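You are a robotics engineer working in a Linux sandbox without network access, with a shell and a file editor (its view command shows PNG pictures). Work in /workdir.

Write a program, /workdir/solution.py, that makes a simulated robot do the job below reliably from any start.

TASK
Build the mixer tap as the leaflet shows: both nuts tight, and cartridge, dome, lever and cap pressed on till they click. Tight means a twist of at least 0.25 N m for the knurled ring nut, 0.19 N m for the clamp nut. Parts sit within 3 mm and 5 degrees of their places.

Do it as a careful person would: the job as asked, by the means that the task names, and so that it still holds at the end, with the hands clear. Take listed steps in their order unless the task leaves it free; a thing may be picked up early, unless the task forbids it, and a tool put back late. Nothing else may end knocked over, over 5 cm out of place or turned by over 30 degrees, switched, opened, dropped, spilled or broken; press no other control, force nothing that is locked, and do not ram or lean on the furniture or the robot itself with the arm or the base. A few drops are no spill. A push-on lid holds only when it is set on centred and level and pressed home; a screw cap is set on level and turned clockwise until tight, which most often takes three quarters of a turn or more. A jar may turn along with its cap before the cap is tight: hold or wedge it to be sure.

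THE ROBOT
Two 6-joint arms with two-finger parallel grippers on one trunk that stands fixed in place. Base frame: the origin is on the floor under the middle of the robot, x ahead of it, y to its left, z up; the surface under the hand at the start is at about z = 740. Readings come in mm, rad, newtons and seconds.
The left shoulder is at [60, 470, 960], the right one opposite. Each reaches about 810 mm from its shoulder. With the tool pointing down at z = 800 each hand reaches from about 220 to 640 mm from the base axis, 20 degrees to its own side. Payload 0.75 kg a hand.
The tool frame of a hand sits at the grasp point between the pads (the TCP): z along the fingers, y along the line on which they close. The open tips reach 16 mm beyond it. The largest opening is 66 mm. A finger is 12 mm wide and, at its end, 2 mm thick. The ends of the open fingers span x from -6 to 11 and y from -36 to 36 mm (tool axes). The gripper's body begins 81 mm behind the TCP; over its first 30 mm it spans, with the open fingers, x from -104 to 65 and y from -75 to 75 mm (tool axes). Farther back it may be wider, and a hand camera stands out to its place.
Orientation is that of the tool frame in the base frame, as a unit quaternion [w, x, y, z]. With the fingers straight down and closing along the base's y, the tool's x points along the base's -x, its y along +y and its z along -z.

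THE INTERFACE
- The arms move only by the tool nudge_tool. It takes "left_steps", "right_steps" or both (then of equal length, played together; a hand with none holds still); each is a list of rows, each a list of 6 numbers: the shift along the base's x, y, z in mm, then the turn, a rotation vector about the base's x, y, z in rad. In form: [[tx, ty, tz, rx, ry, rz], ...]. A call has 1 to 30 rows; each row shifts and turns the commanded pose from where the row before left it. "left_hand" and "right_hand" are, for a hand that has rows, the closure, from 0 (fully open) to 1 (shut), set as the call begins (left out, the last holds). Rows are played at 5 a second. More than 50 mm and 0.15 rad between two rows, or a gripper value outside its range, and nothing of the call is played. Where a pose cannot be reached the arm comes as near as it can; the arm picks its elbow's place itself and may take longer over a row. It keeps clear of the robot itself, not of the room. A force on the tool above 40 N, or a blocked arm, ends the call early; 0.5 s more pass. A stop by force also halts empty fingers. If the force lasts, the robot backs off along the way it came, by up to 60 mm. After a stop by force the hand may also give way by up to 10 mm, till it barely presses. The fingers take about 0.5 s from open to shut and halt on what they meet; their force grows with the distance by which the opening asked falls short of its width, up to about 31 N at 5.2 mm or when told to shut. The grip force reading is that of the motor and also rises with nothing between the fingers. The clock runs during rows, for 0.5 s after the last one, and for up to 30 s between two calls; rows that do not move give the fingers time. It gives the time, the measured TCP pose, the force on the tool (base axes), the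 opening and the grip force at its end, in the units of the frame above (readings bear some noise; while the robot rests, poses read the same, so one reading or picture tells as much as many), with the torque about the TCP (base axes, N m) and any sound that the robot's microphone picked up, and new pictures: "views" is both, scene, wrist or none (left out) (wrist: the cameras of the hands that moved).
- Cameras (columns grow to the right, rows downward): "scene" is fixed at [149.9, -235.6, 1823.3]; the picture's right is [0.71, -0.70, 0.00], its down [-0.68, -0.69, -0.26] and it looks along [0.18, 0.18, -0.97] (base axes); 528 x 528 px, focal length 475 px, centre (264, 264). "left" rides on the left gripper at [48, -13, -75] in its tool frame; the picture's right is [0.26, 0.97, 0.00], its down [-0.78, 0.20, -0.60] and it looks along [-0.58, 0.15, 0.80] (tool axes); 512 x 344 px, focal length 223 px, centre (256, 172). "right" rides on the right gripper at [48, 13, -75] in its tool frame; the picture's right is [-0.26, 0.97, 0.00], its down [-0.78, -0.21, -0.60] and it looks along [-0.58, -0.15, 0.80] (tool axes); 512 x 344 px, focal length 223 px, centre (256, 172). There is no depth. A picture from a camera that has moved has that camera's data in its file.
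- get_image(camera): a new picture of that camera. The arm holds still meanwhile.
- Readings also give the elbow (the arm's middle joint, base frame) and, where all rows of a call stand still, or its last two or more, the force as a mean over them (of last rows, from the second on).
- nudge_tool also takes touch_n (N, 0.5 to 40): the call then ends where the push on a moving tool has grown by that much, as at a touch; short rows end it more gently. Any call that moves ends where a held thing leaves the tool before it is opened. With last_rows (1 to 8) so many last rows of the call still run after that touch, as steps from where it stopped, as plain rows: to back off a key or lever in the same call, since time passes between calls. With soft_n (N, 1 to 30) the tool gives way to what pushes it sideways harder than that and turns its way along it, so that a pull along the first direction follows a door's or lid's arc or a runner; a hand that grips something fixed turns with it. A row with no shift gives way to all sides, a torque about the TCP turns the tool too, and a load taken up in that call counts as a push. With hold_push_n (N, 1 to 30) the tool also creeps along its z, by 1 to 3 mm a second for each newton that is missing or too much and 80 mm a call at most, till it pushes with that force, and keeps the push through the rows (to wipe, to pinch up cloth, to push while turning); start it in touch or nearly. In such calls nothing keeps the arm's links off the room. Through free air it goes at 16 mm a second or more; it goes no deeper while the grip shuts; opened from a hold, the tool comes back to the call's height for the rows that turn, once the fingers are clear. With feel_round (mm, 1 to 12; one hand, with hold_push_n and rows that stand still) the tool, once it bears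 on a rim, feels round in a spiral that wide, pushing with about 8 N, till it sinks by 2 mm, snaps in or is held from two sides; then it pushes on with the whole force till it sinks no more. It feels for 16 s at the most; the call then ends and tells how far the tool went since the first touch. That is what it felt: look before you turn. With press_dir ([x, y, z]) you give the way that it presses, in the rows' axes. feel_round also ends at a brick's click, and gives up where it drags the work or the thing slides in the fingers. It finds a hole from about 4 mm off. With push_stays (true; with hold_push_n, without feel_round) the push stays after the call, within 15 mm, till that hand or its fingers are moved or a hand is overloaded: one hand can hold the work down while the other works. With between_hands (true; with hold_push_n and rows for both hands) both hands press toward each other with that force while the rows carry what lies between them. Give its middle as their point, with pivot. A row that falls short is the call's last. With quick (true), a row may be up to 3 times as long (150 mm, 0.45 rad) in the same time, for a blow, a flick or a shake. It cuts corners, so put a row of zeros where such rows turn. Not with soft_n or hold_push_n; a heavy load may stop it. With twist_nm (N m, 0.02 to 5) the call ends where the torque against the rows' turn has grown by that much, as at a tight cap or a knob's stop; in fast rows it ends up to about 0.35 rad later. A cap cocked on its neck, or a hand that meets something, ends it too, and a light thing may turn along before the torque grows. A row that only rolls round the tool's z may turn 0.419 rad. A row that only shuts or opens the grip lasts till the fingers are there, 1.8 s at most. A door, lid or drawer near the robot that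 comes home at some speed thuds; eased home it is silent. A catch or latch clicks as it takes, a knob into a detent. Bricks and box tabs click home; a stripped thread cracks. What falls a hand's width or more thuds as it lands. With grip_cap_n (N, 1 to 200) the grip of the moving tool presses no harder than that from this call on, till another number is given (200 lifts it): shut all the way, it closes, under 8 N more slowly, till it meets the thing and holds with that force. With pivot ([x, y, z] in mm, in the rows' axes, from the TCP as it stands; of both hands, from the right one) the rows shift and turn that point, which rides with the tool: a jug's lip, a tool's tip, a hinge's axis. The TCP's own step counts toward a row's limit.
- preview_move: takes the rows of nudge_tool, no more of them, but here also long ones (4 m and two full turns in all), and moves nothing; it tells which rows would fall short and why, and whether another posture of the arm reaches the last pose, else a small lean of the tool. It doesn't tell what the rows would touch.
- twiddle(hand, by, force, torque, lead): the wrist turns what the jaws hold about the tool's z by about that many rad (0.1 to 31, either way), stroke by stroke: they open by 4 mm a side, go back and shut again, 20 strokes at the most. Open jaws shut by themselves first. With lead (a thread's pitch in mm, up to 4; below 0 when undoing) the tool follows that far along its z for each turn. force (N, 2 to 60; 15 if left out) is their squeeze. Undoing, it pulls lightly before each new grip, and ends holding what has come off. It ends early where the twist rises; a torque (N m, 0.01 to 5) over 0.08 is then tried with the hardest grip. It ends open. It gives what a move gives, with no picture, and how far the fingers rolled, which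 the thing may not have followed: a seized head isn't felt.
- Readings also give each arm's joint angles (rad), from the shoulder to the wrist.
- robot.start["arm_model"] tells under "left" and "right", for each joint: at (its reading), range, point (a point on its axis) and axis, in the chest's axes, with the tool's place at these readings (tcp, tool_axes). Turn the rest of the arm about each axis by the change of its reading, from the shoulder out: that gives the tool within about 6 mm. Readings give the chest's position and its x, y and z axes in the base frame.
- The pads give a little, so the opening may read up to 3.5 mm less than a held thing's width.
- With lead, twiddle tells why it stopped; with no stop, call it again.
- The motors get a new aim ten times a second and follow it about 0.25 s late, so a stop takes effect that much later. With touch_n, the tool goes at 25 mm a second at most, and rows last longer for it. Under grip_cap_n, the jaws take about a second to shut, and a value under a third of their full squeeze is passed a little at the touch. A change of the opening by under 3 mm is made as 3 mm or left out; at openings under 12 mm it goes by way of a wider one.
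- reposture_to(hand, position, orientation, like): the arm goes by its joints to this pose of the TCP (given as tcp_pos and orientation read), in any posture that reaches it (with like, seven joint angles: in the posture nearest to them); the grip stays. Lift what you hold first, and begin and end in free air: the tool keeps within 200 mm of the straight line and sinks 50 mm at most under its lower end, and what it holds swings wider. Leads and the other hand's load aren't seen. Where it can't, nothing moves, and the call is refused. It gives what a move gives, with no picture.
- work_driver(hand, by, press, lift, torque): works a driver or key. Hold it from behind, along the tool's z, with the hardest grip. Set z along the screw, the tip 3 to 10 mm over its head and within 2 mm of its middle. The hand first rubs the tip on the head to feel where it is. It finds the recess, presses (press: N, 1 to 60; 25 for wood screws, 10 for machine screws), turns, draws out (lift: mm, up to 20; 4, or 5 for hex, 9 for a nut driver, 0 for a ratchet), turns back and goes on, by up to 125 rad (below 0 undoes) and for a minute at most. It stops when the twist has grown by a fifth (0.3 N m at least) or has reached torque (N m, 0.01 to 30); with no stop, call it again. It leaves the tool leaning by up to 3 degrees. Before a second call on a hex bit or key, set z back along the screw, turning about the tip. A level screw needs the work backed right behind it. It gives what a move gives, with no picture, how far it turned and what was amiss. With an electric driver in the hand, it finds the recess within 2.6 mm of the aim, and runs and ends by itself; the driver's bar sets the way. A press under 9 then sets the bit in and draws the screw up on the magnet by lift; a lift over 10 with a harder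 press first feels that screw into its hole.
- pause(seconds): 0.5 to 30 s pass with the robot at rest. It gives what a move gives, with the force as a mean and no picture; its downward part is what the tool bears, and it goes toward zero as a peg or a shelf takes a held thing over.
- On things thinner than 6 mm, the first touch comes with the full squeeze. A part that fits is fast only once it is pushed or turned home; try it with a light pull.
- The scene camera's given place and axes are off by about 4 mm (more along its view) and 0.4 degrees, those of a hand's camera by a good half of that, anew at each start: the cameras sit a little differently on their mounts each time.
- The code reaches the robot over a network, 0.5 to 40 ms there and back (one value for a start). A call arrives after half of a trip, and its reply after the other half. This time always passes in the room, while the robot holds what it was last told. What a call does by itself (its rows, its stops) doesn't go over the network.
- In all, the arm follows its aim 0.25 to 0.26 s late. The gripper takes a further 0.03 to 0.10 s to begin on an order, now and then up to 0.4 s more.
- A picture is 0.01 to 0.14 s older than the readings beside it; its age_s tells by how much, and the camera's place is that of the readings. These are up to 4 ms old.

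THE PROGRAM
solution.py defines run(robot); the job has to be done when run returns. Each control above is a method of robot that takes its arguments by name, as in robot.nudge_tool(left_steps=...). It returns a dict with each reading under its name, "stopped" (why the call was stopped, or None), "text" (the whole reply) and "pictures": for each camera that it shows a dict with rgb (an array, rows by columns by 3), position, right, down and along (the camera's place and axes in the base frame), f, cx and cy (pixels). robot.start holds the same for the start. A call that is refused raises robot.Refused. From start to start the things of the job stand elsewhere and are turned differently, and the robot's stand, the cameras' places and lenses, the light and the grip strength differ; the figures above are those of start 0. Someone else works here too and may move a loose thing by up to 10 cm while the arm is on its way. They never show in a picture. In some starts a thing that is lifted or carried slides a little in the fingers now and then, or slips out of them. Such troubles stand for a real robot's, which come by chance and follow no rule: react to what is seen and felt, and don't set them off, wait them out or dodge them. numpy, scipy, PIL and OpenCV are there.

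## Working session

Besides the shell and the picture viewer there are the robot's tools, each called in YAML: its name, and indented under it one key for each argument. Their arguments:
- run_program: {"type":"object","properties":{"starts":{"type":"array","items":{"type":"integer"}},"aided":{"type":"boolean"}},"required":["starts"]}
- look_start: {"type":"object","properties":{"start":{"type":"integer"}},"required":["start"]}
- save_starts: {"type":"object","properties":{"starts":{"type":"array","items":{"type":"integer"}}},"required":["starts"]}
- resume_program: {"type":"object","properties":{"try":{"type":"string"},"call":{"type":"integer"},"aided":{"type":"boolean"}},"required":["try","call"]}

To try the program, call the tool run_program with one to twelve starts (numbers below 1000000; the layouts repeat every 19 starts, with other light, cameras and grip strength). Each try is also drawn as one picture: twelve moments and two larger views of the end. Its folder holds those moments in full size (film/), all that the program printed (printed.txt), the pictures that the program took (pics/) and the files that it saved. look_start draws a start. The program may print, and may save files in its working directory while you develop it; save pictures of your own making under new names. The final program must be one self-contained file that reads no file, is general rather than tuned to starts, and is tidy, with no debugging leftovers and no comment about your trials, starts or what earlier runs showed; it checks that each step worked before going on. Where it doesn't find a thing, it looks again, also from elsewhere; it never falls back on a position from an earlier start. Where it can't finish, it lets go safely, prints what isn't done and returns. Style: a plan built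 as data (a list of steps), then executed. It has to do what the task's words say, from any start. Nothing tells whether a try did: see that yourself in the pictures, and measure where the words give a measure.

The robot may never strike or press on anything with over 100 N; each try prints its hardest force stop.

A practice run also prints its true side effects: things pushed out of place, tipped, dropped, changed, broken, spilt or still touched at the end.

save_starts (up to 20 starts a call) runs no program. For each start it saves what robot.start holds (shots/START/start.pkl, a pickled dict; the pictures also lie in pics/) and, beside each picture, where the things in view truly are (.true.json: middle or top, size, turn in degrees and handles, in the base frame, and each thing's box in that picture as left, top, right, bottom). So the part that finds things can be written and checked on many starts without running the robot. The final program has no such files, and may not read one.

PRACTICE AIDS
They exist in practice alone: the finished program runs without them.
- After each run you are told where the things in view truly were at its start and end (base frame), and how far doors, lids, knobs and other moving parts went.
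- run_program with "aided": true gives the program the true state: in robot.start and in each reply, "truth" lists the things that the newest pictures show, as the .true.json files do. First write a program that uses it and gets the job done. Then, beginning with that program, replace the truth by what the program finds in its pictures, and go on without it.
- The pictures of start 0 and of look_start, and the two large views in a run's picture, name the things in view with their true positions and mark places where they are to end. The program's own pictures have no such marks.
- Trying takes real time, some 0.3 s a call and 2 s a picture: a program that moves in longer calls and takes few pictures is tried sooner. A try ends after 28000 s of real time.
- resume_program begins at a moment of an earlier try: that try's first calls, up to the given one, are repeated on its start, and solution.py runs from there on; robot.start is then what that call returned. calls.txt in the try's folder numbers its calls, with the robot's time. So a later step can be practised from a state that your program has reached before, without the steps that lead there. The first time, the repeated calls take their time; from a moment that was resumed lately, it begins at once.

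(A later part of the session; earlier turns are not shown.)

```bash
cd /workdir; sed -n 80,95p src/a_base.py; cat src/b_shapes.py src/c_models.py src/d_vision.py
```

```text
    def z(self):
        return self.R[:, 2]

    def shifted(self, shift):
        return Pose(self.p + shift, self.R)

    def turned(self, rotation, pivot=None):
        pivot = self.p if pivot is None else np.asarray(pivot, float)
        return Pose(rotation @ (self.p - pivot) + pivot, rotation @ self.R)

    def toward(self, other, share):
        return Pose(self.p + (other.p - self.p) * share, turn(turn_of(other.R @ self.R.T) * share) @ self.R)

    def gap(self, other):
        """Distance (mm) and angle (degrees) to another pose."""
        return norm(other.p - self.p), math.degrees(norm(turn_of(other.R @ self.R.T)))


# ---------------------------------------------------------------- shapes

# How a surface differs in colour from what lies beside it; ANY takes an edge of either sense.
BRIGHT = unit([1, 1, 1])
DARK = -BRIGHT
RED = unit([1, -0.6, -0.4])
BRASS = unit([0.7, 0.15, -0.85])
BLUE = unit([-0.7, -0.15, 0.85])
WOOD = unit([1, 0.3, -0.4])
METAL = np.array([12, -12, 0])   # lighter or darker, but less green than the board and the table
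ANY = np.zeros(3)
IN, OUT, TOP, FOOT = -1, 1, 1, -1
SKYLINE, CREASE, FLANK, UNDER = range(4)


def wire(centres, tangents, side, face, radius, tint, kind, step):
    """Samples of a rounded edge between two faces with the normals `side` and `face`."""
    rows = np.zeros((len(centres), 18))
    for k, part in enumerate((centres, tangents, side, face, tint)):
        rows[:, 3 * k:3 * k + 3] = part
    rows[:, 15:] = radius, kind, step
    return rows


def rim(r, z, side, face, tint, kind=SKYLINE, radius=0.0):
    """A circular edge about the z axis. A SKYLINE shows only as an outline, a CREASE always, an UNDER only with its face."""
    t = np.linspace(0, 2 * np.pi, int(max(r * 2.2, 20)), endpoint=False)
    out = np.c_[np.cos(t), np.sin(t), 0 * t]
    centres = out * (r - side * radius) + Z * (z - face * radius)
    return [wire(centres, np.cross(Z, out), side * out, face * Z, radius, tint, kind, r * t[1])]


def line(a, b, side, face, tint, kind=SKYLINE, radius=0.0, step=3.0):
    a, b = np.array(a, float), np.array(b, float)
    count = max(2, round(norm(b - a) / step))
    centres = a + np.outer((np.arange(count) + 0.5) / count, b - a)
    if kind != FLANK:
        centres -= radius * (side + face)
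    return [wire(centres, unit(b - a), side, face, radius, tint, kind, norm(b - a) / count)]


def flanks(a, b, r, tint):
    """The two straight outlines of a cylinder."""
    return line(a, b, 0 * X, 0 * X, tint, FLANK, r) + line(b, a, 0 * X, 0 * X, tint, FLANK, r)


def posed(wires, pose):
    return [np.c_[pose(rows[:, :3]), (rows[:, 3:12].reshape(-1, 3) @ pose.R.T).reshape(-1, 9), rows[:, 12:]] for rows in wires]


def faint(wires):
    """Edges of chrome that mirrors what it stands on count for less."""
    return [rows * np.r_[np.ones(17), 0.25] for rows in wires]


def frame(block, tint, radius=0.0, step=3.0, top=SKYLINE, foot=True):
    """The level edges of a block."""
    wires, low, high = [], block.low, block.high
    for along, across in ((0, 1), (1, 0)):
        for side, edge in ((-1, low), (1, high)):
            for face, z, kind in [(TOP, high[2], top)] + foot * [(FOOT, low[2], SKYLINE)]:
                a, b = np.array([0, 0, z], float), np.array([0, 0, z], float)
                a[across] = b[across] = edge[across]
                a[along], b[along] = low[along] + 1.5, high[along] - 1.5
                wires += line(a, b, side * np.eye(3)[across], face * Z, tint, kind, radius, step)
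    return wires


def steps(first, last, step):
    return np.linspace(first, last, int(np.max(np.abs(np.subtract(last, first))) / step) + 2)


def grid(*axes):
    return np.stack(np.meshgrid(*axes, indexing="ij"), -1).reshape(-1, len(axes))


class Tube:
    """A hollow or full cylinder about the z axis."""

    def __init__(self, inner, outer, foot, top):
        self.inner, self.outer, self.foot, self.top = inner, outer, foot, top

    def hides(self, points, eye):
        ray = unit(eye - points) + 1e-9
        ends = (np.array([self.foot + 0.6, self.top - 0.6])[:, None] - points[:, 2]) / ray[:, 2]
        near, far = np.maximum(ends.min(0), 0.5), np.minimum(ends.max(0), norm(eye - points))
        closest = -(points * ray)[:, :2].sum(1) / (ray[:, :2] ** 2).sum(1)
        r = [norm(points[:, :2] + ray[:, :2] * t[:, None]) for t in (near, far, np.clip(closest, near, far))]
        return (near < far) & (r[2] < self.outer - 0.6) & (np.maximum(r[0], r[1]) > self.inner + 0.6)

    def depth(self, points):
        r, z = norm(points[..., :2]), points[..., 2]
        return np.min([self.outer - r, r - (self.inner or -99), z - self.foot, self.top - z], axis=0)

    def surface(self, step):
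        circles = [(self.outer, z) for z in steps(self.foot, self.top, step)]
        circles += [(r, z) for r in steps(self.inner, self.outer, step)[:-1] for z in (self.foot, self.top)]
        return np.array([(r * math.cos(t), r * math.sin(t), z) for r, z in circles
                         for t in steps(0, 2 * np.pi, step / (r + step))[1:]])


class Placed:
    """A solid or a whole shape, at a pose."""

    def __init__(self, solid, pose):
        self.solid, self.pose, self.back = solid, pose, pose.inv

    def hides(self, points, eye):
        return self.solid.hides(self.back(points), self.back(eye))

    def depth(self, points):
        return self.solid.depth(self.back(points))

    def surface(self, step):
        return self.pose(self.solid.surface(step))


def rod(a, b, r):
    return Placed(Tube(0, r, 0, norm(np.subtract(b, a))), Pose(a, swing(Z, np.subtract(b, a))))


class Block:
    def __init__(self, low, high):
        self.low, self.high = np.array(low, float), np.array(high, float)

    def hides(self, points, eye):
        ends = (np.array([self.low + 0.9, self.high - 0.9])[:, None] - points) / (unit(eye - points) + 1e-9)
        return np.maximum(ends.min(0).max(1), 0.5) < np.minimum(ends.max(0).min(1), norm(eye - points))

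    def depth(self, points):
        return np.minimum(points - self.low, self.high - points).min(-1)

    def surface(self, step):
        points = grid(*(steps(a, b, step) for a, b in zip(self.low, self.high)))
        return points[self.depth(points) < 1e-6]


class Shape:
    """The edges by which a thing is known, the solids that it is made of, and its centre of mass."""

    def __init__(self, wires, solids, centre=(0, 0, 0)):
        self.wires, self.solids, self.centre = np.concatenate(wires), solids, np.array(centre, float)

    @staticmethod
    def beside(wires, points, ways):
        """Points just off the outline. What shows of a chrome cylinder is narrower than it is."""
        return points + ways * (0.5 + 0.25 * wires[:, 15:16] * (wires[:, 16:17] == FLANK))

    def hides(self, points, eye):
        """Which points (in this shape's frame) lie behind it, as seen from the eye."""
        return np.any([solid.hides(points, eye) for solid in self.solids], axis=0)

    def depth(self, points):
        """How deep points lie inside it."""
        return np.max([solid.depth(points) for solid in self.solids], axis=0)

    @functools.cache
    def surface(self, step):
        points = np.concatenate([solid.surface(step) for solid in self.solids])
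        return points[self.depth(points) < 0.5]

    def radius(self):
        return norm(self.surface(4) - self.centre).max()


def outline(wires, eye):
    """Where the wires show from the eye (or from many eyes): points, outward ways, and which show."""
    centre, tangent, side, face = (wires[:, 3 * k:3 * k + 3] for k in range(4))
    radius, kind = wires[:, 15:16], wires[:, 16]
    sight = eye[..., None, :] - centre
    out = unit(np.cross(tangent, sight))
    on_side, on_face = (sight * side).sum(-1) > 0, (sight * face).sum(-1) > 0
    skyline, crease = (on_side != on_face) & (on_face | (kind != UNDER)), on_side & on_face & ((kind == CREASE) | (kind == UNDER))
    way = np.where(crease[..., None], side, side + face)
    out = np.where((out * way).sum(-1, keepdims=True) < 0, -out, out)
    points = centre + radius * np.where(crease[..., None], 0.7 * (side + face), out)
    return points, out, skyline | crease | (kind == FLANK)


@dataclass(eq=False)
class Thing:
    name: str
    shape: Shape
    pose: Pose

    @property
    def centre(self):
        return self.pose(self.shape.centre)


# ---------------------------------------------------------------- the board and the tap's parts
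# Each part's frame has its origin in the middle of its foot and z up, as it sits on the tap.

TABLE_Z, BOARD_Z = 740.0, 756.0
SLAB = Block((-105, -340, -16), (105, 340, 0))
RAILS = [Block((x - 34, y + dy - 3.5, 0), (x + 34, y + dy + 3.5, 7))
         for x, y in ((-50, 125), (-50, 210), (50, 210)) for dy in (-12, 12)]
RESTS = [Block((46, -325, 0), (78, -293, 21)), Block((-81, -301, 0), (-55, -283, 14))]
BOARD = Shape(frame(SLAB, DARK, 2.5, 8) + sum((frame(b, WOOD, 0.5) for b in RAILS + RESTS), []), [SLAB] + RAILS + RESTS)
PLATE = Block((-60, -75, 0), (60, 75, 14))
PIPE = np.array([(-27, 0, 27.5), (-202, 0, 50.3)])

SHAPES = {
    "body": Shape(frame(PLATE, BRIGHT, 1.0, 5, CREASE, False) + flanks((0, 0, 16), (0, 0, 100), 22, BRASS)
                  + rim(17.7, 127.6, IN, TOP, ANY, CREASE) + rim(20.2, 127.6, OUT, TOP, BRASS),
                  [PLATE, Tube(0, 22, 14, 97), Tube(17.7, 22, 97, 112), Tube(17.7, 20.2, 112, 128)], (0, 0, 20)),
    "base seal": Shape(rim(28, 5, OUT, TOP, DARK, radius=0.8) + rim(28, 0, OUT, FOOT, DARK, radius=0.8)
                       + rim(23, 5, IN, TOP, DARK, radius=1.2) + rim(23, 0, IN, FOOT, DARK, radius=1.2),
                       [Tube(23, 28, 0, 5)], (0, 0, 2.5)),
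    "base ring": Shape(rim(22.7, 12, IN, TOP, METAL, CREASE) + rim(29.5, 10, OUT, TOP, METAL, CREASE)
                       + rim(22.7, 1.5, IN, FOOT, METAL, UNDER) + rim(29.5, 0, OUT, FOOT, METAL, UNDER),
                       [Tube(22.7, 29.5, 0, 10), Tube(22.7, 27, 10, 12)], (0, 0, 5.5)),
    "slide ring": Shape(rim(27.5, 7, OUT, TOP, BRIGHT) + rim(27.4, 0.2, OUT, FOOT, BRIGHT)
                        + rim(23, 6.7, IN, TOP, BRIGHT) + rim(23.1, 0.8, IN, FOOT, BRIGHT),
                        [Tube(23, 27.5, 0, 7)], (0, 0, 3.5)),
    "spout": Shape(rim(22.6, 55.5, IN, TOP, METAL, CREASE) + rim(28, 55.7, OUT, TOP, METAL, CREASE)
                   + faint(rim(28, 0, OUT, FOOT, ANY, CREASE) + rim(22.6, 0, IN, FOOT, ANY, CREASE))
                   + flanks((0, 0, 2), (0, 0, 54), 23, METAL) + flanks(*PIPE, 9.5, METAL)
                   + posed(rim(11.3, 0, OUT, TOP, METAL), Pose(PIPE[1], swing(Z, PIPE[1] - PIPE[0])))
                   + flanks((-186, 0, 36), (-186, 0, 22), 10, ANY),
                   [Tube(22.6, 28, 0, 56), rod(*PIPE, 11.5), rod((-186, 0, 46), (-186, 0, 21), 11.5)], (-60, 0, 33)),
    "ring nut": Shape(rim(23, 11.7, IN, TOP, METAL, CREASE) + rim(27.9, 11.7, OUT, TOP, METAL, CREASE),
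                      [Tube(23, 27.9, 0, 12)], (0, 0, 6)),
    "cartridge": Shape(flanks((0, 0, 2), (0, 0, 36), 17.5, BLUE) + rim(17.5, 0.5, OUT, FOOT, BLUE, radius=1)
                       + rim(17.5, 36.8, OUT, TOP, BLUE, radius=1) + rim(12, 49.7, OUT, TOP, BRIGHT, radius=1)
                       + flanks((0, 0, 40), (0, 0, 49), 12, BRIGHT)
                       + flanks((0, 0, 53), (0, 0, 67), 4.4, BRASS) + rim(4.4, 68.5, OUT, TOP, BRASS),
                       [Tube(0, 17.5, 0, 38), Tube(0, 12, 38, 50.5), Tube(0, 4.4, 50.5, 69)], (0, 0, 24)),
    "clamp nut": Shape(rim(24.7, 20.3, OUT, TOP, BRASS, CREASE, 1) + rim(12.3, 21, IN, TOP, BRASS, CREASE)
                       + rim(24.5, 0.3, OUT, FOOT, BRASS, CREASE) + rim(21, 0, IN, FOOT, BRASS, CREASE),
                       [Tube(21, 24.5, 0, 18), Tube(12.3, 24.5, 18, 21)], (0, 0, 13)),
    "limiter ring": Shape(rim(16, 8, OUT, TOP, RED) + rim(15.7, 0, OUT, FOOT, RED)
                          + rim(12.3, 8, IN, TOP, RED) + rim(12.7, 0.6, IN, FOOT, RED), [Tube(12.4, 16, 0, 8)], (0, 0, 4)),
    "dome": Shape(rim(16.4, 32, IN, TOP, METAL, CREASE) + rim(28, 24.8, OUT, TOP, METAL, CREASE)
                  + faint(rim(28, 0, OUT, FOOT, ANY, CREASE) + rim(25, 0, IN, FOOT, ANY, CREASE)),
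                  [Tube(25, 28, 0, 25), Tube(16.4, 25, 25, 28), Tube(16.4, 20, 28, 32)], (0, 0, 17)),
    "lever": Shape(rim(21.9, 19.5, OUT, TOP, METAL, CREASE) + rim(7.8, 25.7, OUT, TOP, ANY, CREASE)
                   + faint(rim(22, 0, OUT, FOOT, ANY, CREASE))
                   + line((-25, 9, 19.6), (-108, 9, 19.6), Y, Z, METAL, CREASE)
                   + line((-25, -9, 19.6), (-108, -9, 19.6), -Y, Z, METAL, CREASE)
                   + line((-110, -8, 19.6), (-110, 8, 19.6), -X, Z, METAL, CREASE),
                   [Tube(0, 22, 0, 20), Tube(0, 7.8, 20, 27), Block((-110, -9, 14), (-20, 9, 20))], (-16, 0, 12)),
    "cap": Shape(rim(12.1, 10.2, OUT, TOP, DARK, radius=1) + rim(12, 0, OUT, FOOT, DARK)
                 + rim(8.6, 0, IN, FOOT, ANY, CREASE) + flanks((0, 0, 1), (0, 0, 9), 12, DARK),
                 [Tube(8.6, 12, 0, 7), Tube(0, 12, 7, 10.5)], (0, 0, 6)),
}
POINTED = ("spout", "lever")      # the other parts are round
RINGS = ("base seal", "base ring", "slide ring", "ring nut", "limiter ring")    # from afar, they look the same either way up


def joined(tap, name, height):
    """The shape of the tap with one more part on it. Of the added edges only those of coloured parts are relied on."""
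    shape, seat = SHAPES[name], Pose(Z * height)
    coloured = shape.wires[abs(norm(shape.wires[:, 12:15]) - 1) < 0.01]
    return Shape([tap.wires] + posed([coloured], seat), tap.solids + [Placed(shape, seat)], tap.centre)


# ---------------------------------------------------------------- pictures and edges

# One finger in the tool frame, y counted outward from its pad: the blade and the bulge behind it.
FINGER_HULLS = [
    np.array([(x, y, z) for x, z, deep in ((5, 17, 3), (-6, 17, 3), (-28, -53, 27), (12, -29, 27)) for y in (0, deep)], float),
    np.array([(x, y, z) for x, z in ((12, -29), (20, -35), (23, -44), (23, -60), (10, -70), (-28, -53), (-28, -74))
              for y in (0, 27)], float)]


@dataclass
class Edges:
    """Points of a model, and the edges in a picture that they were matched with."""
    points: np.ndarray
    normals: np.ndarray
    targets: np.ndarray
    weights: np.ndarray
    strengths: np.ndarray
    rows: np.ndarray
    sought: float       # the weight of all points that should have shown


def tinted(slopes, tints):
    """How much of a change in colour goes toward the tints."""
    return np.minimum(norm(slopes), np.where(norm(tints) > 0, (slopes * tints).sum(-1), np.inf))


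class Picture:
    def __init__(self, data, gains=1):
        self.rgb = data["rgb"]
        self.balance(gains)
        self.f, self.centre = data["f"], np.array([data["cx"], data["cy"]]) - 0.5
        axes = Rotation.from_matrix(np.c_[data["right"], data["down"], data["along"]]).as_matrix()
        self.camera = self.given = Pose(data["position"], axes)
        self.free = np.ones(self.rgb.shape[:2], np.uint8)

    def balance(self, gains):
        self.image = cv2.GaussianBlur(self.rgb * np.float32(gains), (0, 0), 0.7)

    def mask_fingers(self, tool, opening):
        self.free[:] = 1
        for side, hull in itertools.product((1, -1), FINGER_HULLS):
            corners = self.project(tool((hull + Y * opening / 2) * [1, side, 1]))
            cv2.fillConvexPoly(self.free, cv2.convexHull(corners.astype(np.int32)), 0)
        self.free = cv2.erode(self.free, np.ones((7, 7), np.uint8))

    def project(self, points):
        d = (points - self.camera.p) @ self.camera.R
        return np.clip(self.centre + self.f * d[..., :2] / np.maximum(d[..., 2:], 1e-3), -3000, 3000)

    def sample(self, pixels, image=None):
        """The image's values at any array of pixel places."""
        image = self.image if image is None else image
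        flat = pixels.reshape(-1, 2).astype(np.float32)
        padded = np.zeros((len(flat) // 512 + 1, 512, 2), np.float32)
        padded.reshape(-1, 2)[:len(flat)] = flat
        values = cv2.remap(image, padded, None, cv2.INTER_LINEAR, borderMode=cv2.BORDER_CONSTANT)
        return values.reshape(-1, *image.shape[2:])[:len(flat)].reshape(pixels.shape[:-1] + image.shape[2:])

    def shows(self, pixels):
        inside = np.all((pixels > 3) & (pixels < np.array(self.free.shape[::-1]) - 4), axis=-1)
        return inside & (self.sample(pixels, self.free) > 0)

    @functools.lru_cache(10)
    def slopes(self, blur):
        """How each colour's logarithm changes per pixel, to the right and downward."""
        image = cv2.GaussianBlur(np.log(self.image + 12), (0, 0), blur)
        return [cv2.Sobel(image, cv2.CV_32F, *way, scale=1 / 8) * self.free[..., None] for way in ((1, 0), (0, 1))]

    def rise(self, blur, pixels, normals, tints):
        """How steeply the picture takes on the tints, going inward across an outline."""
        slope = -sum(self.sample(pixels, self.slopes(blur)[k]) * normals[..., k:k + 1] for k in (0, 1))
        return tinted(slope, tints)

    def expect(self, thing, others=()):
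        """The visible pieces of a thing's outline: points, pixels, ways out and along, weights, rows of its wires."""
        wires, eye = thing.shape.wires, thing.pose.inv(self.camera.p)
        points, out, shown = outline(wires, eye)
        rows = np.flatnonzero(shown & self.shows(self.project(thing.pose(points))))
        rows = rows[~thing.shape.hides(Shape.beside(wires, points, out)[rows], eye)]
        points, out = thing.pose(points), out @ thing.pose.R.T
        for other in others:
            if other is not thing and len(rows):
                back = other.pose.inv
                rows = rows[~other.shape.hides(back(points[rows] + out[rows]), back(self.camera.p))]
        points, out, wires = points[rows], out[rows], wires[rows]
        pixels = self.project(points)
        along = self.project(points + wires[:, 3:6] @ thing.pose.R.T * 0.1) - pixels
        weights = np.minimum(norm(along) * 10 * wires[:, 17] / 5, 1)
        along = unit(along)
        normals = along[:, ::-1] * [1, -1]
        normals *= np.sign(((self.project(points + out * 0.1) - pixels) * normals).sum(1, keepdims=True))
        return points, pixels, normals, along, weights, rows

    def match(self, thing, span, others=()):
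        """Seeks, within span pixels across each visible piece of a thing's outline, the best edge."""
        points, pixels, normals, along, weights, rows = self.expect(thing, others)
        offsets, wires = np.arange(-span - 1, span + 1.1, 0.5), thing.shape.wires[rows]
        places = pixels[:, None] + normals[:, None] * offsets[:, None]
        profile = sum(self.sample(places + along[:, None] * k) for k in (-1.5, 0, 1.5)) / 3
        slope, offsets, tint = profile[:, :-2] - profile[:, 2:], offsets[1:-1], wires[:, None, 12:15]
        rise = tinted(slope, tint)
        peak = (rise[:, 1:-1] >= rise[:, :-2]) & (rise[:, 1:-1] > rise[:, 2:])
        merit = rise[:, 1:-1] * peak * np.exp(-(offsets[1:-1] / span) ** 2)
        best, each = merit.argmax(1) + 1, np.arange(len(rows))
        before, at, after = (rise[each, best + k] for k in (-1, 0, 1))
        across = offsets[best] + np.clip(0.25 * (before - after) / np.minimum(before - 2 * at + after, -1e-6), -0.5, 0.5)
        targets = pixels + normals * across[:, None]
        good = (merit[each, best - 1] > 0) & (at > 3.5) & self.shows(targets)
        trust = weights * at ** 2 / (at ** 2 + 36)
        return Edges(points[good], normals[good], targets[good], trust[good], at[good], rows[good], weights.sum())

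    def misfit(self, points, edges, scale):
        """The edges' distances from the points (pixels), their robust weights, and the pixels per mm of shift."""
        miss = ((edges.targets - self.project(points)) * edges.normals).sum(1)
        d = (points - self.camera.p) @ self.camera.R
        pull = self.f / d[:, 2:] * np.c_[edges.normals, -(edges.normals * d[:, :2]).sum(1) / d[:, 2]]
        return miss, edges.weights * 0.3 / (scale ** 2 + miss ** 2), pull @ self.camera.R.T
```

```bash
cd /workdir; cat src/e_kin.py src/f_fit.py src/g_arm.py
```

```text
# ---------------------------------------------------------------- kinematics

class Linkage:
    """An arm as its motors see it. Angles: azimuth, upper arm from upright, elbow, forearm roll, wrist pitch, roll."""

    REAL = [0, 1, 3, 4, 5, 6]

    def __init__(self, model, chest):
        points, axes = np.array(model["point"]), np.array(model["axis"])
        self.shoulder = points[1] + chest
        self.upper, self.fore, self.hand = (norm(b - a) for a, b in
                                            ((points[1], points[3]), (points[3], points[5]), (points[5], model["tcp"])))
        mirror = np.sign(axes[0, 2])
        self.signs = np.array([mirror, 1, 1, mirror, 1, mirror])
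        crank = math.radians(angle(Z, points[3] - points[1])) - model["at"][1]
        self.zeros = np.array([0, crank, -crank, 0, 0, 0])
        self.limits = np.sort([self.angles(side) for side in np.array(model["range"]).T], axis=0)

    def angles(self, readings):
        return np.array(readings)[self.REAL] * self.signs + self.zeros

    def chain(self, q):
        """Each joint's axis and a point on it, and the tool's pose."""
        R, p, axes, points = np.eye(3), self.shoulder, [], []
        for axis, value, length in zip((Z, Y, Y, Z, Y, Z), q, (0, self.upper, self.fore, 0, self.hand, 0)):
            axes.append(R @ axis)
            points.append(p)
            R = R @ turn(axis * value)
            p = p + R[:, 2] * length
        return np.array(axes), np.array(points), Pose(p, R)

    def stretch(self, pose):
        """How far the wrist is from the shoulder, short of the arm's full length (mm, below 0 out of reach)."""
        return self.upper + self.fore - norm(pose.p - self.hand * pose.z - self.shoulder)

    def solve(self, pose):
        """The angles for a pose, with the elbow up and the wrist not flipped."""
        x, y, z = pose.p - self.hand * pose.z - self.shoulder
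        d = min(math.hypot(x, y, z), self.upper + self.fore - 1e-3)
        azimuth, lean = math.atan2(y, x), math.atan2(math.hypot(x, y), z)
        at_shoulder, at_wrist = (math.acos(np.clip((a * a + d * d - b * b) / (2 * a * d), -1, 1))
                                 for a, b in ((self.upper, self.fore), (self.fore, self.upper)))
        M = (turn(Z * azimuth) @ turn(Y * (lean + at_wrist))).T @ pose.R
        return np.array([azimuth, lean - at_shoulder, at_shoulder + at_wrist, math.atan2(M[1, 2], M[0, 2]),
                         math.acos(np.clip(M[2, 2], -1, 1)), math.atan2(M[2, 1], -M[2, 0])])

    def jacobian(self, q):
        axes, points, tool = self.chain(q)
        return np.c_[np.cross(axes, tool.p - points), axes].T


class Calibration:
    """How the true arm differs from its readings: joint zeros, the seat of its base, the seat of its camera."""

    SPREAD = np.r_[np.radians([0.8, 0.6, 0.7, 2.5, 2, 2.8]), 12, 12, 3, np.radians([0.5] * 2), 2.5, 2.5, 4, np.radians([0.2] * 3)]

    def __init__(self, linkage):
        self.linkage = linkage
        self.values = np.zeros(len(self.SPREAD))

    def correction(self, q):
        """Takes what is read at the angles q to where it truly is."""
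        axes, points, _ = self.linkage.chain(q)
        fix = Pose()
        for axis, point, zero in zip(axes[::-1], points[::-1], self.values[5::-1]):
            fix = fix.turned(turn(axis * zero), point)
        return fix.turned(turn([*self.values[9:11], 0]), self.linkage.shoulder).shifted(self.values[6:9])

    def true(self, read):
        return self.correction(self.linkage.solve(read)) @ read

    def angles(self, true):
        """The readings at which the tool is truly at this pose."""
        seat = Pose().turned(turn([*self.values[9:11], 0]), self.linkage.shoulder).shifted(self.values[6:9])
        return self.linkage.solve(seat.inv @ true) - self.values[:6]

    def place(self, picture):
        """Puts a hand camera's picture where it was truly taken."""
        fix = self.correction(picture.angles)
        picture.camera = fix @ picture.given @ Pose(self.values[11:14], turn(self.values[14:]))
        picture.tool = fix @ picture.read

    def slopes(self, picture, points, pull):
        """How the points' pixels follow each value."""
        axes, pivots, _ = self.linkage.chain(picture.angles + self.values[:6])
        camera = picture.camera
        joints = [(pull * np.cross(axis, points - pivot)).sum(1) for axis, pivot in zip(axes, pivots)]
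        arm = np.c_[np.transpose(joints), pull, np.cross(points - self.linkage.shoulder, pull)[:, :2]]
        return -np.c_[arm, pull @ camera.R, np.cross(points - camera.p, pull) @ camera.R]


# ---------------------------------------------------------------- fitting models to pictures

ON_A_SURFACE = (15, 15, 0.01, 0.001, 0.001, 15)   # how far a pose may be off: x, y, z in mm, turns about them in degrees


def stiffness(spread):
    return np.diag(1 / np.r_[spread[:3], np.radians(spread[3:])] ** 2)


def nudged(pose, step):
    return Pose(pose.p + step[:3], turn(step[3:]) @ pose.R)


def offset(pose, origin):
    return np.r_[pose.p - origin.p, turn_of(pose.R @ origin.R.T)]


def agreement(picture, edges, within=0.9):
    """The weight of the matched edges that lie on the model's outline."""
    miss = picture.misfit(edges.points, edges, 1)[0]
    return (edges.weights * np.exp(-(miss / within) ** 4)).sum()


def fit(thing, pictures, spread, spans=(6, 4, 3, 2), others=(), guess=None):
    """Moves a thing onto its edges in the pictures. Returns the share of its outline that was found there."""
    guess = thing.pose if guess is None else guess
    prior = spread if np.ndim(spread) == 2 else stiffness(spread)
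    for span in spans:
        matched, back = [(p, p.match(thing, span, others)) for p in pictures], thing.pose.inv
        local = [back(edges.points) for _, edges in matched]
        for _ in range(3):
            normal, push = prior.copy(), -prior @ offset(thing.pose, guess)
            for (picture, edges), points in zip(matched, local):
                edges.points = thing.pose(points)
                miss, weight, pull = picture.misfit(edges.points, edges, max(0.4, span * 0.2))
                slopes = np.c_[pull, np.cross(edges.points - thing.pose.p, pull)]
                normal += slopes.T @ (slopes * weight[:, None])
                push += slopes.T @ (weight * miss)
            thing.pose = nudged(thing.pose, np.linalg.solve(normal, push))
    for (_, edges), points in zip(matched, local):
        edges.points = thing.pose(points)
    return sum(agreement(*m) for m in matched) / (sum(edges.sought for _, edges in matched) + 3)


def calibrate(calibration, pictures, fixed, loose, spans):
    """Adjusts a calibration, and the loose things with it, till the pictures' edges fit. Returns the share that does."""
    count, things = len(calibration.values), fixed + loose
    guesses, size = [thing.pose for thing in loose], len(calibration.values) + 6 * len(loose)
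    slots = {thing: slice(count + 6 * k, count + 6 * k + 6) for k, thing in enumerate(loose)}
    for span in spans:
        matched = [(p, t, p.match(t, span, things)) for p in pictures for t in things]
        local = [thing.pose.inv(edges.points) for _, thing, edges in matched]
        for _ in range(3):
            normal, push = np.zeros((size, size)), np.zeros(size)
            normal[:count, :count] = np.diag(calibration.SPREAD ** -2.0)
            push[:count] = -calibration.values / calibration.SPREAD ** 2
            for (thing, slot), guess in zip(slots.items(), guesses):
                normal[slot, slot] = stiffness(ON_A_SURFACE)
                push[slot] = -normal[slot, slot] @ offset(thing.pose, guess)
            for (picture, thing, edges), points in zip(matched, local):
                edges.points = thing.pose(points)
                miss, weight, pull = picture.misfit(edges.points, edges, max(0.4, span * 0.2))
                slopes = np.zeros((len(miss), size))
                slopes[:, :count] = calibration.slopes(picture, edges.points, pull)
                if thing in slots:
                    slopes[:, slots[thing]] = np.c_[pull, np.cross(edges.points - thing.pose.p, pull)]
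                normal += slopes.T @ (slopes * weight[:, None])
                push += slopes.T @ (weight * miss)
            step = np.linalg.solve(normal, push)
            calibration.values = calibration.values + step[:count]
            for thing, slot in slots.items():
                thing.pose = nudged(thing.pose, step[slot])
            for picture in pictures:
                calibration.place(picture)
    return sum(agreement(p, edges) for p, _, edges in matched) / (sum(edges.sought for *_, edges in matched) + 3)


def rough_calibration(calibration, pictures, things):
    """Tries the wrist's joint zeros on a grid, for the best fit of the things' outlines in blurred pictures."""
    degrees = np.arange(-7.5, 7.6, 1.5)
    zeros = np.radians(grid(degrees, degrees, degrees[1:-1] * 1.3))
    scores = -0.5 * ((zeros / calibration.SPREAD[3:6]) ** 2).sum(1) * 0.1
    for picture in pictures:
        axes, pivots, _ = calibration.linkage.chain(picture.angles)
        turns = Rotation.from_rotvec(zeros @ axes[3:]).as_matrix()
        for thing in things:
            points, _, normals, _, weights, rows = picture.expect(thing)
            moved = np.einsum("nj,hjk->hnk", points - pivots[4], turns) + pivots[4]
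            rise = picture.rise(3.0, picture.project(moved), normals, thing.shape.wires[rows, 12:15])
            scores += (np.clip(rise * 25, 0, 1) * weights).sum(1)
    calibration.values[3:6] = zeros[scores.argmax()]
    for picture in pictures:
        calibration.place(picture)


# ---------------------------------------------------------------- the arms

class Play:
    """By how much each joint's command must lead it: for its sag, and for its play either way. Learnt on the way.

    The state: the commanded pose's unknown offset (shift in the base frame, turn in the tool frame),
    and for each joint the sag per mm of lever, a passing bias, and half the play.
    """

    WIDTH = np.radians([0.12, 0.62, 0.38, 0.14, 0.17, 0.15])
    SAG = np.radians([0, 3.0, 1.3, 1.5, 1.3, 0]) / 1000
    STIFFNESS = np.array([350, 320, 450, 60, 80, 7]) * 1000.0     # N mm per rad
    BIAS, SLIP = math.radians(0.16), math.radians(0.13)

    def __init__(self, linkage):
        self.linkage = linkage
        self.state = np.r_[np.zeros(6), self.SAG, np.zeros(6), self.WIDTH]
        self.doubt = np.diag(np.r_[np.zeros(6), self.SAG * 0.2, np.full(6, self.BIAS), self.WIDTH * 0.2] ** 2)

    @property
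    def width(self):
        return self.state[18:]

    def terms(self, q, side):
        """The leads as a linear function of the state, and the tool's motion (turn in its own frame) per joint."""
        axes, points, tool = self.linkage.chain(q)
        motion = np.c_[np.cross(axes, tool.p - points), axes @ tool.R].T
        weight = np.array([tool.p, 0.35 * points[2] + 0.65 * points[4], points[4], tool.p, tool.p, tool.p])
        levers = (axes * np.cross(weight - points, Z)).sum(1)
        return np.c_[-np.linalg.inv(motion), np.diag(levers), np.eye(6), np.diag(side * np.ones(6))], motion

    def lead(self, q, side=0):
        return self.terms(q, side)[0] @ self.state

    def restart(self, q):
        """Returns the command that holds the arm where it stands, of which little is known."""
        self.state[:6], self.doubt[:6], self.doubt[:, :6] = 0, 0, 0
        spread = self.terms(q, 0)[1] * (self.WIDTH + np.radians([0.1, 0, 0, 0.1, 0.1, 1]))
        self.doubt[:6, :6] = spread @ spread.T
        return q + self.lead(q)

    def explains(self, q, lead):
        """Whether a lead is about what sag and play allow. If not, the robot has changed the command by itself."""
        beyond = lead - self.lead(q)
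        return norm(self.linkage.jacobian(q)[:3] @ (beyond - np.clip(beyond, -self.width, self.width))) < 13

    def learn(self, q, lead, way, went, travel):
        keep = np.ones(24)
        keep[12:18] = math.exp(-4 * travel - 0.02)
        self.state, self.doubt = self.state * keep, self.doubt * np.outer(keep, keep) + np.diag(1 - keep ** 2) * self.BIAS ** 2
        side = np.where(went, way, np.sign(lead - self.lead(q)))
        slopes = self.terms(q, side)[0]
        for joint, slope in enumerate(slopes):
            surprise, spread = lead[joint] - slope @ self.state, self.doubt @ slope
            if went[joint] or surprise * side[joint] > 0:
                gain = spread / (slope @ spread + self.SLIP ** 2)
                self.state, self.doubt = self.state + gain * surprise, self.doubt - np.outer(gain, spread)
        self.state[18:] = np.clip(self.width, self.WIDTH * 0.4, self.WIDTH * 1.7)


class Arm:
    """One arm. Poses are true poses of its TCP, angles are readings. Its commands are made joint by joint."""

    NOTCH = math.radians(0.088)     # the finest step of a joint's command

    def __init__(self, robot, hand):
        self.robot, self.hand, self.fellow = robot, hand, None
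        self.linkage = Linkage(robot.start["arm_model"][hand], np.array(robot.start["chest position"]))
        self.calibration, self.play = Calibration(self.linkage), Play(self.linkage)
        self.load = None
        self.clicked, self.gains = False, 1
        self.note(robot.start)
        self.lose_command()

    def note(self, reply):
        w, x, y, z = reply[self.hand + "_orientation"]
        self.read = Pose(reply[self.hand + "_tcp_pos"], Rotation.from_quat([x, y, z, w]).as_matrix())
        self.q = self.linkage.solve(self.read)
        self.opening, self.reply = reply[self.hand + "_gripper_width"], reply
        self.force, self.torque = np.array(reply[self.hand + "_wrist_force"]), np.array(reply[self.hand + "_torque"])
        for sound in re.findall("snap|click|pop", "".join(re.findall("^heard.*", reply["text"], re.MULTILINE))):
            self.clicked = sound != "pop"       # a part pops when it comes loose again

    def lose_command(self):
        """After a control has moved the command by itself, takes it to be where the arm stands."""
        self.command = self.play.restart(self.q)

    @property
    def pose(self):
        return self.calibration.true(self.read)

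    def reaches(self, pose, spare=8.0):
        q, margin = self.calibration.angles(pose), 0.06 + 0.005 * spare
        inside = np.all((q > self.linkage.limits[0] + margin) & (q < self.linkage.limits[1] - margin)) and q[4] > 0.3
        return inside and self.spare(pose) > spare

    def spare(self, pose):
        return self.linkage.stretch(pose.shifted(-self.calibration.values[6:9])) - 3

    def drawn_in(self, pose, spare=10.0):
        """A pose, shifted level toward the shoulder if it is beyond reach."""
        for _ in range(3):
            if (lack := spare - self.spare(pose)) > 0:
                pose = pose.shifted(unit((self.linkage.shoulder - pose.p + self.linkage.hand * pose.z) * [1, 1, 0]) * lack)
        return pose

    def angles(self, pose):
        """The angles for a pose, or for a near one if it is beyond the arm."""
        return np.clip(self.calibration.angles(self.drawn_in(pose, 0)), *self.linkage.limits + [[0.03], [-0.03]])

    def pose_at(self, q):
        return self.calibration.true(self.linkage.chain(q)[2])

    def raised(self, q, height):
        """Angles that lift the tool straight up from the angles q, or as nearly so as the wrist allows without flipping."""
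        if height < 0.5:
            return q
        pose, (low, high) = self.pose_at(q), self.linkage.limits[:, 3:]
        exact = self.angles(self.drawn_in(pose.shifted(Z * height), min(10, self.spare(pose))))
        wanted, q = self.linkage.chain(exact)[2].R, np.r_[exact[:3], q[3:]]
        for _ in range(3):
            axes, _, tool = self.linkage.chain(q)
            step = np.linalg.solve(axes[3:] @ axes[3:].T + 0.05 * np.eye(3), axes[3:] @ turn_of(wanted @ tool.R.T))
            q[3:] = np.clip(q[3:] + step, [low[0] + 0.05, 0.3, low[2] + 0.05], high - 0.05)
        return q

    def azimuth(self, point):
        return bearing(point - self.linkage.shoulder)

    def call(self, control, **arguments):
        try:
            reply = getattr(self.robot, control)(**arguments)
        except self.robot.Refused as refusal:
            raise Trouble(f"a move of the {self.hand} arm was refused: {refusal}") from refusal
        for arm in (self, self.fellow):
            arm.note(reply)
        return reply

    def send(self, commands, closure=None, **options):
        """Plays joint commands, one a row. Returns why they were cut short, or None."""
        rows, last = [], self.linkage.chain(self.command)[2]
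        for command in commands:
            pose = self.linkage.chain(command)[2]
            row = offset(pose, last)
            parts = int(max(norm(row[:3]) / 49, norm(row[3:]) / 0.148)) + 1
            rows, last = rows + [(row / parts).tolist()] * parts, pose
        if closure is not None:
            options[self.hand + "_hand"] = closure
        for first in range(0, len(rows), 30):
            stopped = self.call("nudge_tool", **{self.hand + "_steps": rows[first:first + 30]}, **options)["stopped"]
            if stopped:
                self.lose_command()
                return stopped
        self.command = commands[-1]
        return None

    def follow(self, path, free=True, **options):
        """Takes the joints along a path of angles. In free air, learns from it where their play lies."""
        start, last, since, way, commands = self.q, self.q, self.q, np.zeros(6), []
        side = (self.command - self.q - self.play.lead(self.q)) / self.play.width
        for q in path:
            moves = abs(q - last) > self.NOTCH * 0.8
            since = np.where(moves & (np.sign(q - last) != way), last, since)
            way, last = np.where(moves, np.sign(q - last), way), np.where(moves, q, last)
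            side = np.where(moves, way, side)
            commands.append(last + self.play.lead(last, side))
        stopped = self.send(commands + commands[-1:], **options)
        if free and not stopped:
            if self.play.explains(self.q, self.command - self.q):
                went = way * (self.q - since) > self.NOTCH
                self.play.learn(self.q, self.command - self.q, way, went, norm((self.q - start)[:5]))
            else:
                NOTE("   jump", np.degrees(self.command - self.q - self.play.lead(self.q)), self.force)
                self.lose_command()
        return stopped

    def bearing_on(self, goal, force, tip=(0, 0, 0)):
        """The command with which the tool, held at a pose, bears on its point `tip` with a force."""
        q = self.angles(goal)
        yields = self.slopes(tip)[:3].T @ force / Play.STIFFNESS
        return q + yields + self.play.lead(q, np.sign(yields) * [0, 1, 0, 0, 0, 0])

    def line(self, goal, pace, start=None):
        """The angles along a straight way to a pose, with rows of at most `pace` mm."""
        start = self.pose if start is None else start
        distance, degrees = start.gap(goal)
        count = int(max(distance, degrees * 4) / pace) + 1
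        return [self.angles(start.toward(goal, (k + 1) / count)) for k in range(count)]

    def sweep(self, goal, pace=1.0):
        """The angles along a way to a pose on which each joint turns evenly, beginning with the present ones."""
        end = self.angles(goal)
        count = int(np.max(abs(end - self.q) / [0.07, 0.08, 0.08, 0.12, 0.12, 0.13]) / pace) + 3
        return list(np.linspace(self.q, end, count))

    def slopes(self, tip):
        """How a point of the tool shifts, and the tool turns, with each joint."""
        slopes = self.linkage.jacobian(self.q + self.calibration.values[:6])
        slopes[:3] += np.cross(slopes[3:].T, self.pose.R @ tip).T
        return slopes

    def settle(self, goal, within=0.7, tip=(0, 0, 0), tries=6, height=0.5):
        """Corrects the pose, by the joints that do it best, till the tool's point `tip` is in place."""
        goal, weights = self.drawn_in(goal, 0), np.r_[1, 1, height, 40, 40, 20]
        for leeway in within * (1 + np.arange(tries) / 5):
            pose = self.pose
            miss = np.r_[goal(tip) - pose(tip), turn_of(goal.R @ pose.R.T)] * weights
            if norm(miss[:3]) < leeway and norm(miss[3:]) < leeway * 1.2 or self.force[2] > 11:
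                break
            slopes, options = self.slopes(tip) * weights[:, None], []
            for used in itertools.product((0, 1), repeat=6):
                step = np.linalg.lstsq(slopes * used, miss, rcond=None)[0]
                options.append((norm(slopes @ step - miss) ** 2 + ((slopes * used * Play.SLIP) ** 2).sum(), step))
            step = min(options[1:], key=lambda option: option[0])[1]
            self.follow([self.q + step / max(1, abs(step).max() / 0.05)])

    def check_place(self, goal, within):
        if norm(self.pose(Z * TIP) - goal(Z * TIP)) > within:
            raise Trouble(f"the {self.hand} hand does not get to its place")

    def go(self, path):
        if self.follow(path):
            raise Trouble(f"the {self.hand} arm was stopped: {self.reply['stopped']}")

    def move(self, goal, pace=25.0):
        self.go(self.line(goal, pace))

    def relax(self):
        """Takes off any push."""
        self.send([self.q + self.play.lead(self.q)] * 2)

    def wiggle(self, first, last, tip=(0, 0, 0)):
        """Leads the tool's tip twice round, by the wrist alone, on a radius that goes from first to last (mm)."""
        wrist = np.linalg.pinv(self.slopes(tip)[[0, 1, 5], 3:])
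        turns = np.arange(1, 15) * (2 * np.pi / 7.4) + np.random.uniform(0, 2 * np.pi)
        circle = np.linspace(first, last, len(turns))[:, None] * np.c_[np.cos(turns), np.sin(turns), 0 * turns]
        return self.send([self.command + np.r_[0, 0, 0, wrist @ shift] for shift in circle] + [self.command] * 2)

    def open(self, opening):
        if abs(self.opening - opening) > 1.5:
            self.send([self.command] * 3, 1 - opening / 66)

    def shut(self):
        self.send([self.command] * 5, 1.0)

    def look(self):
        self.send([self.command], views="wrist")
        picture = Picture(self.reply["pictures"][self.hand], self.gains)
        picture.read, picture.angles = self.read, self.q
        self.calibration.place(picture)
        picture.mask_fingers(picture.tool, self.opening)
        return picture
```

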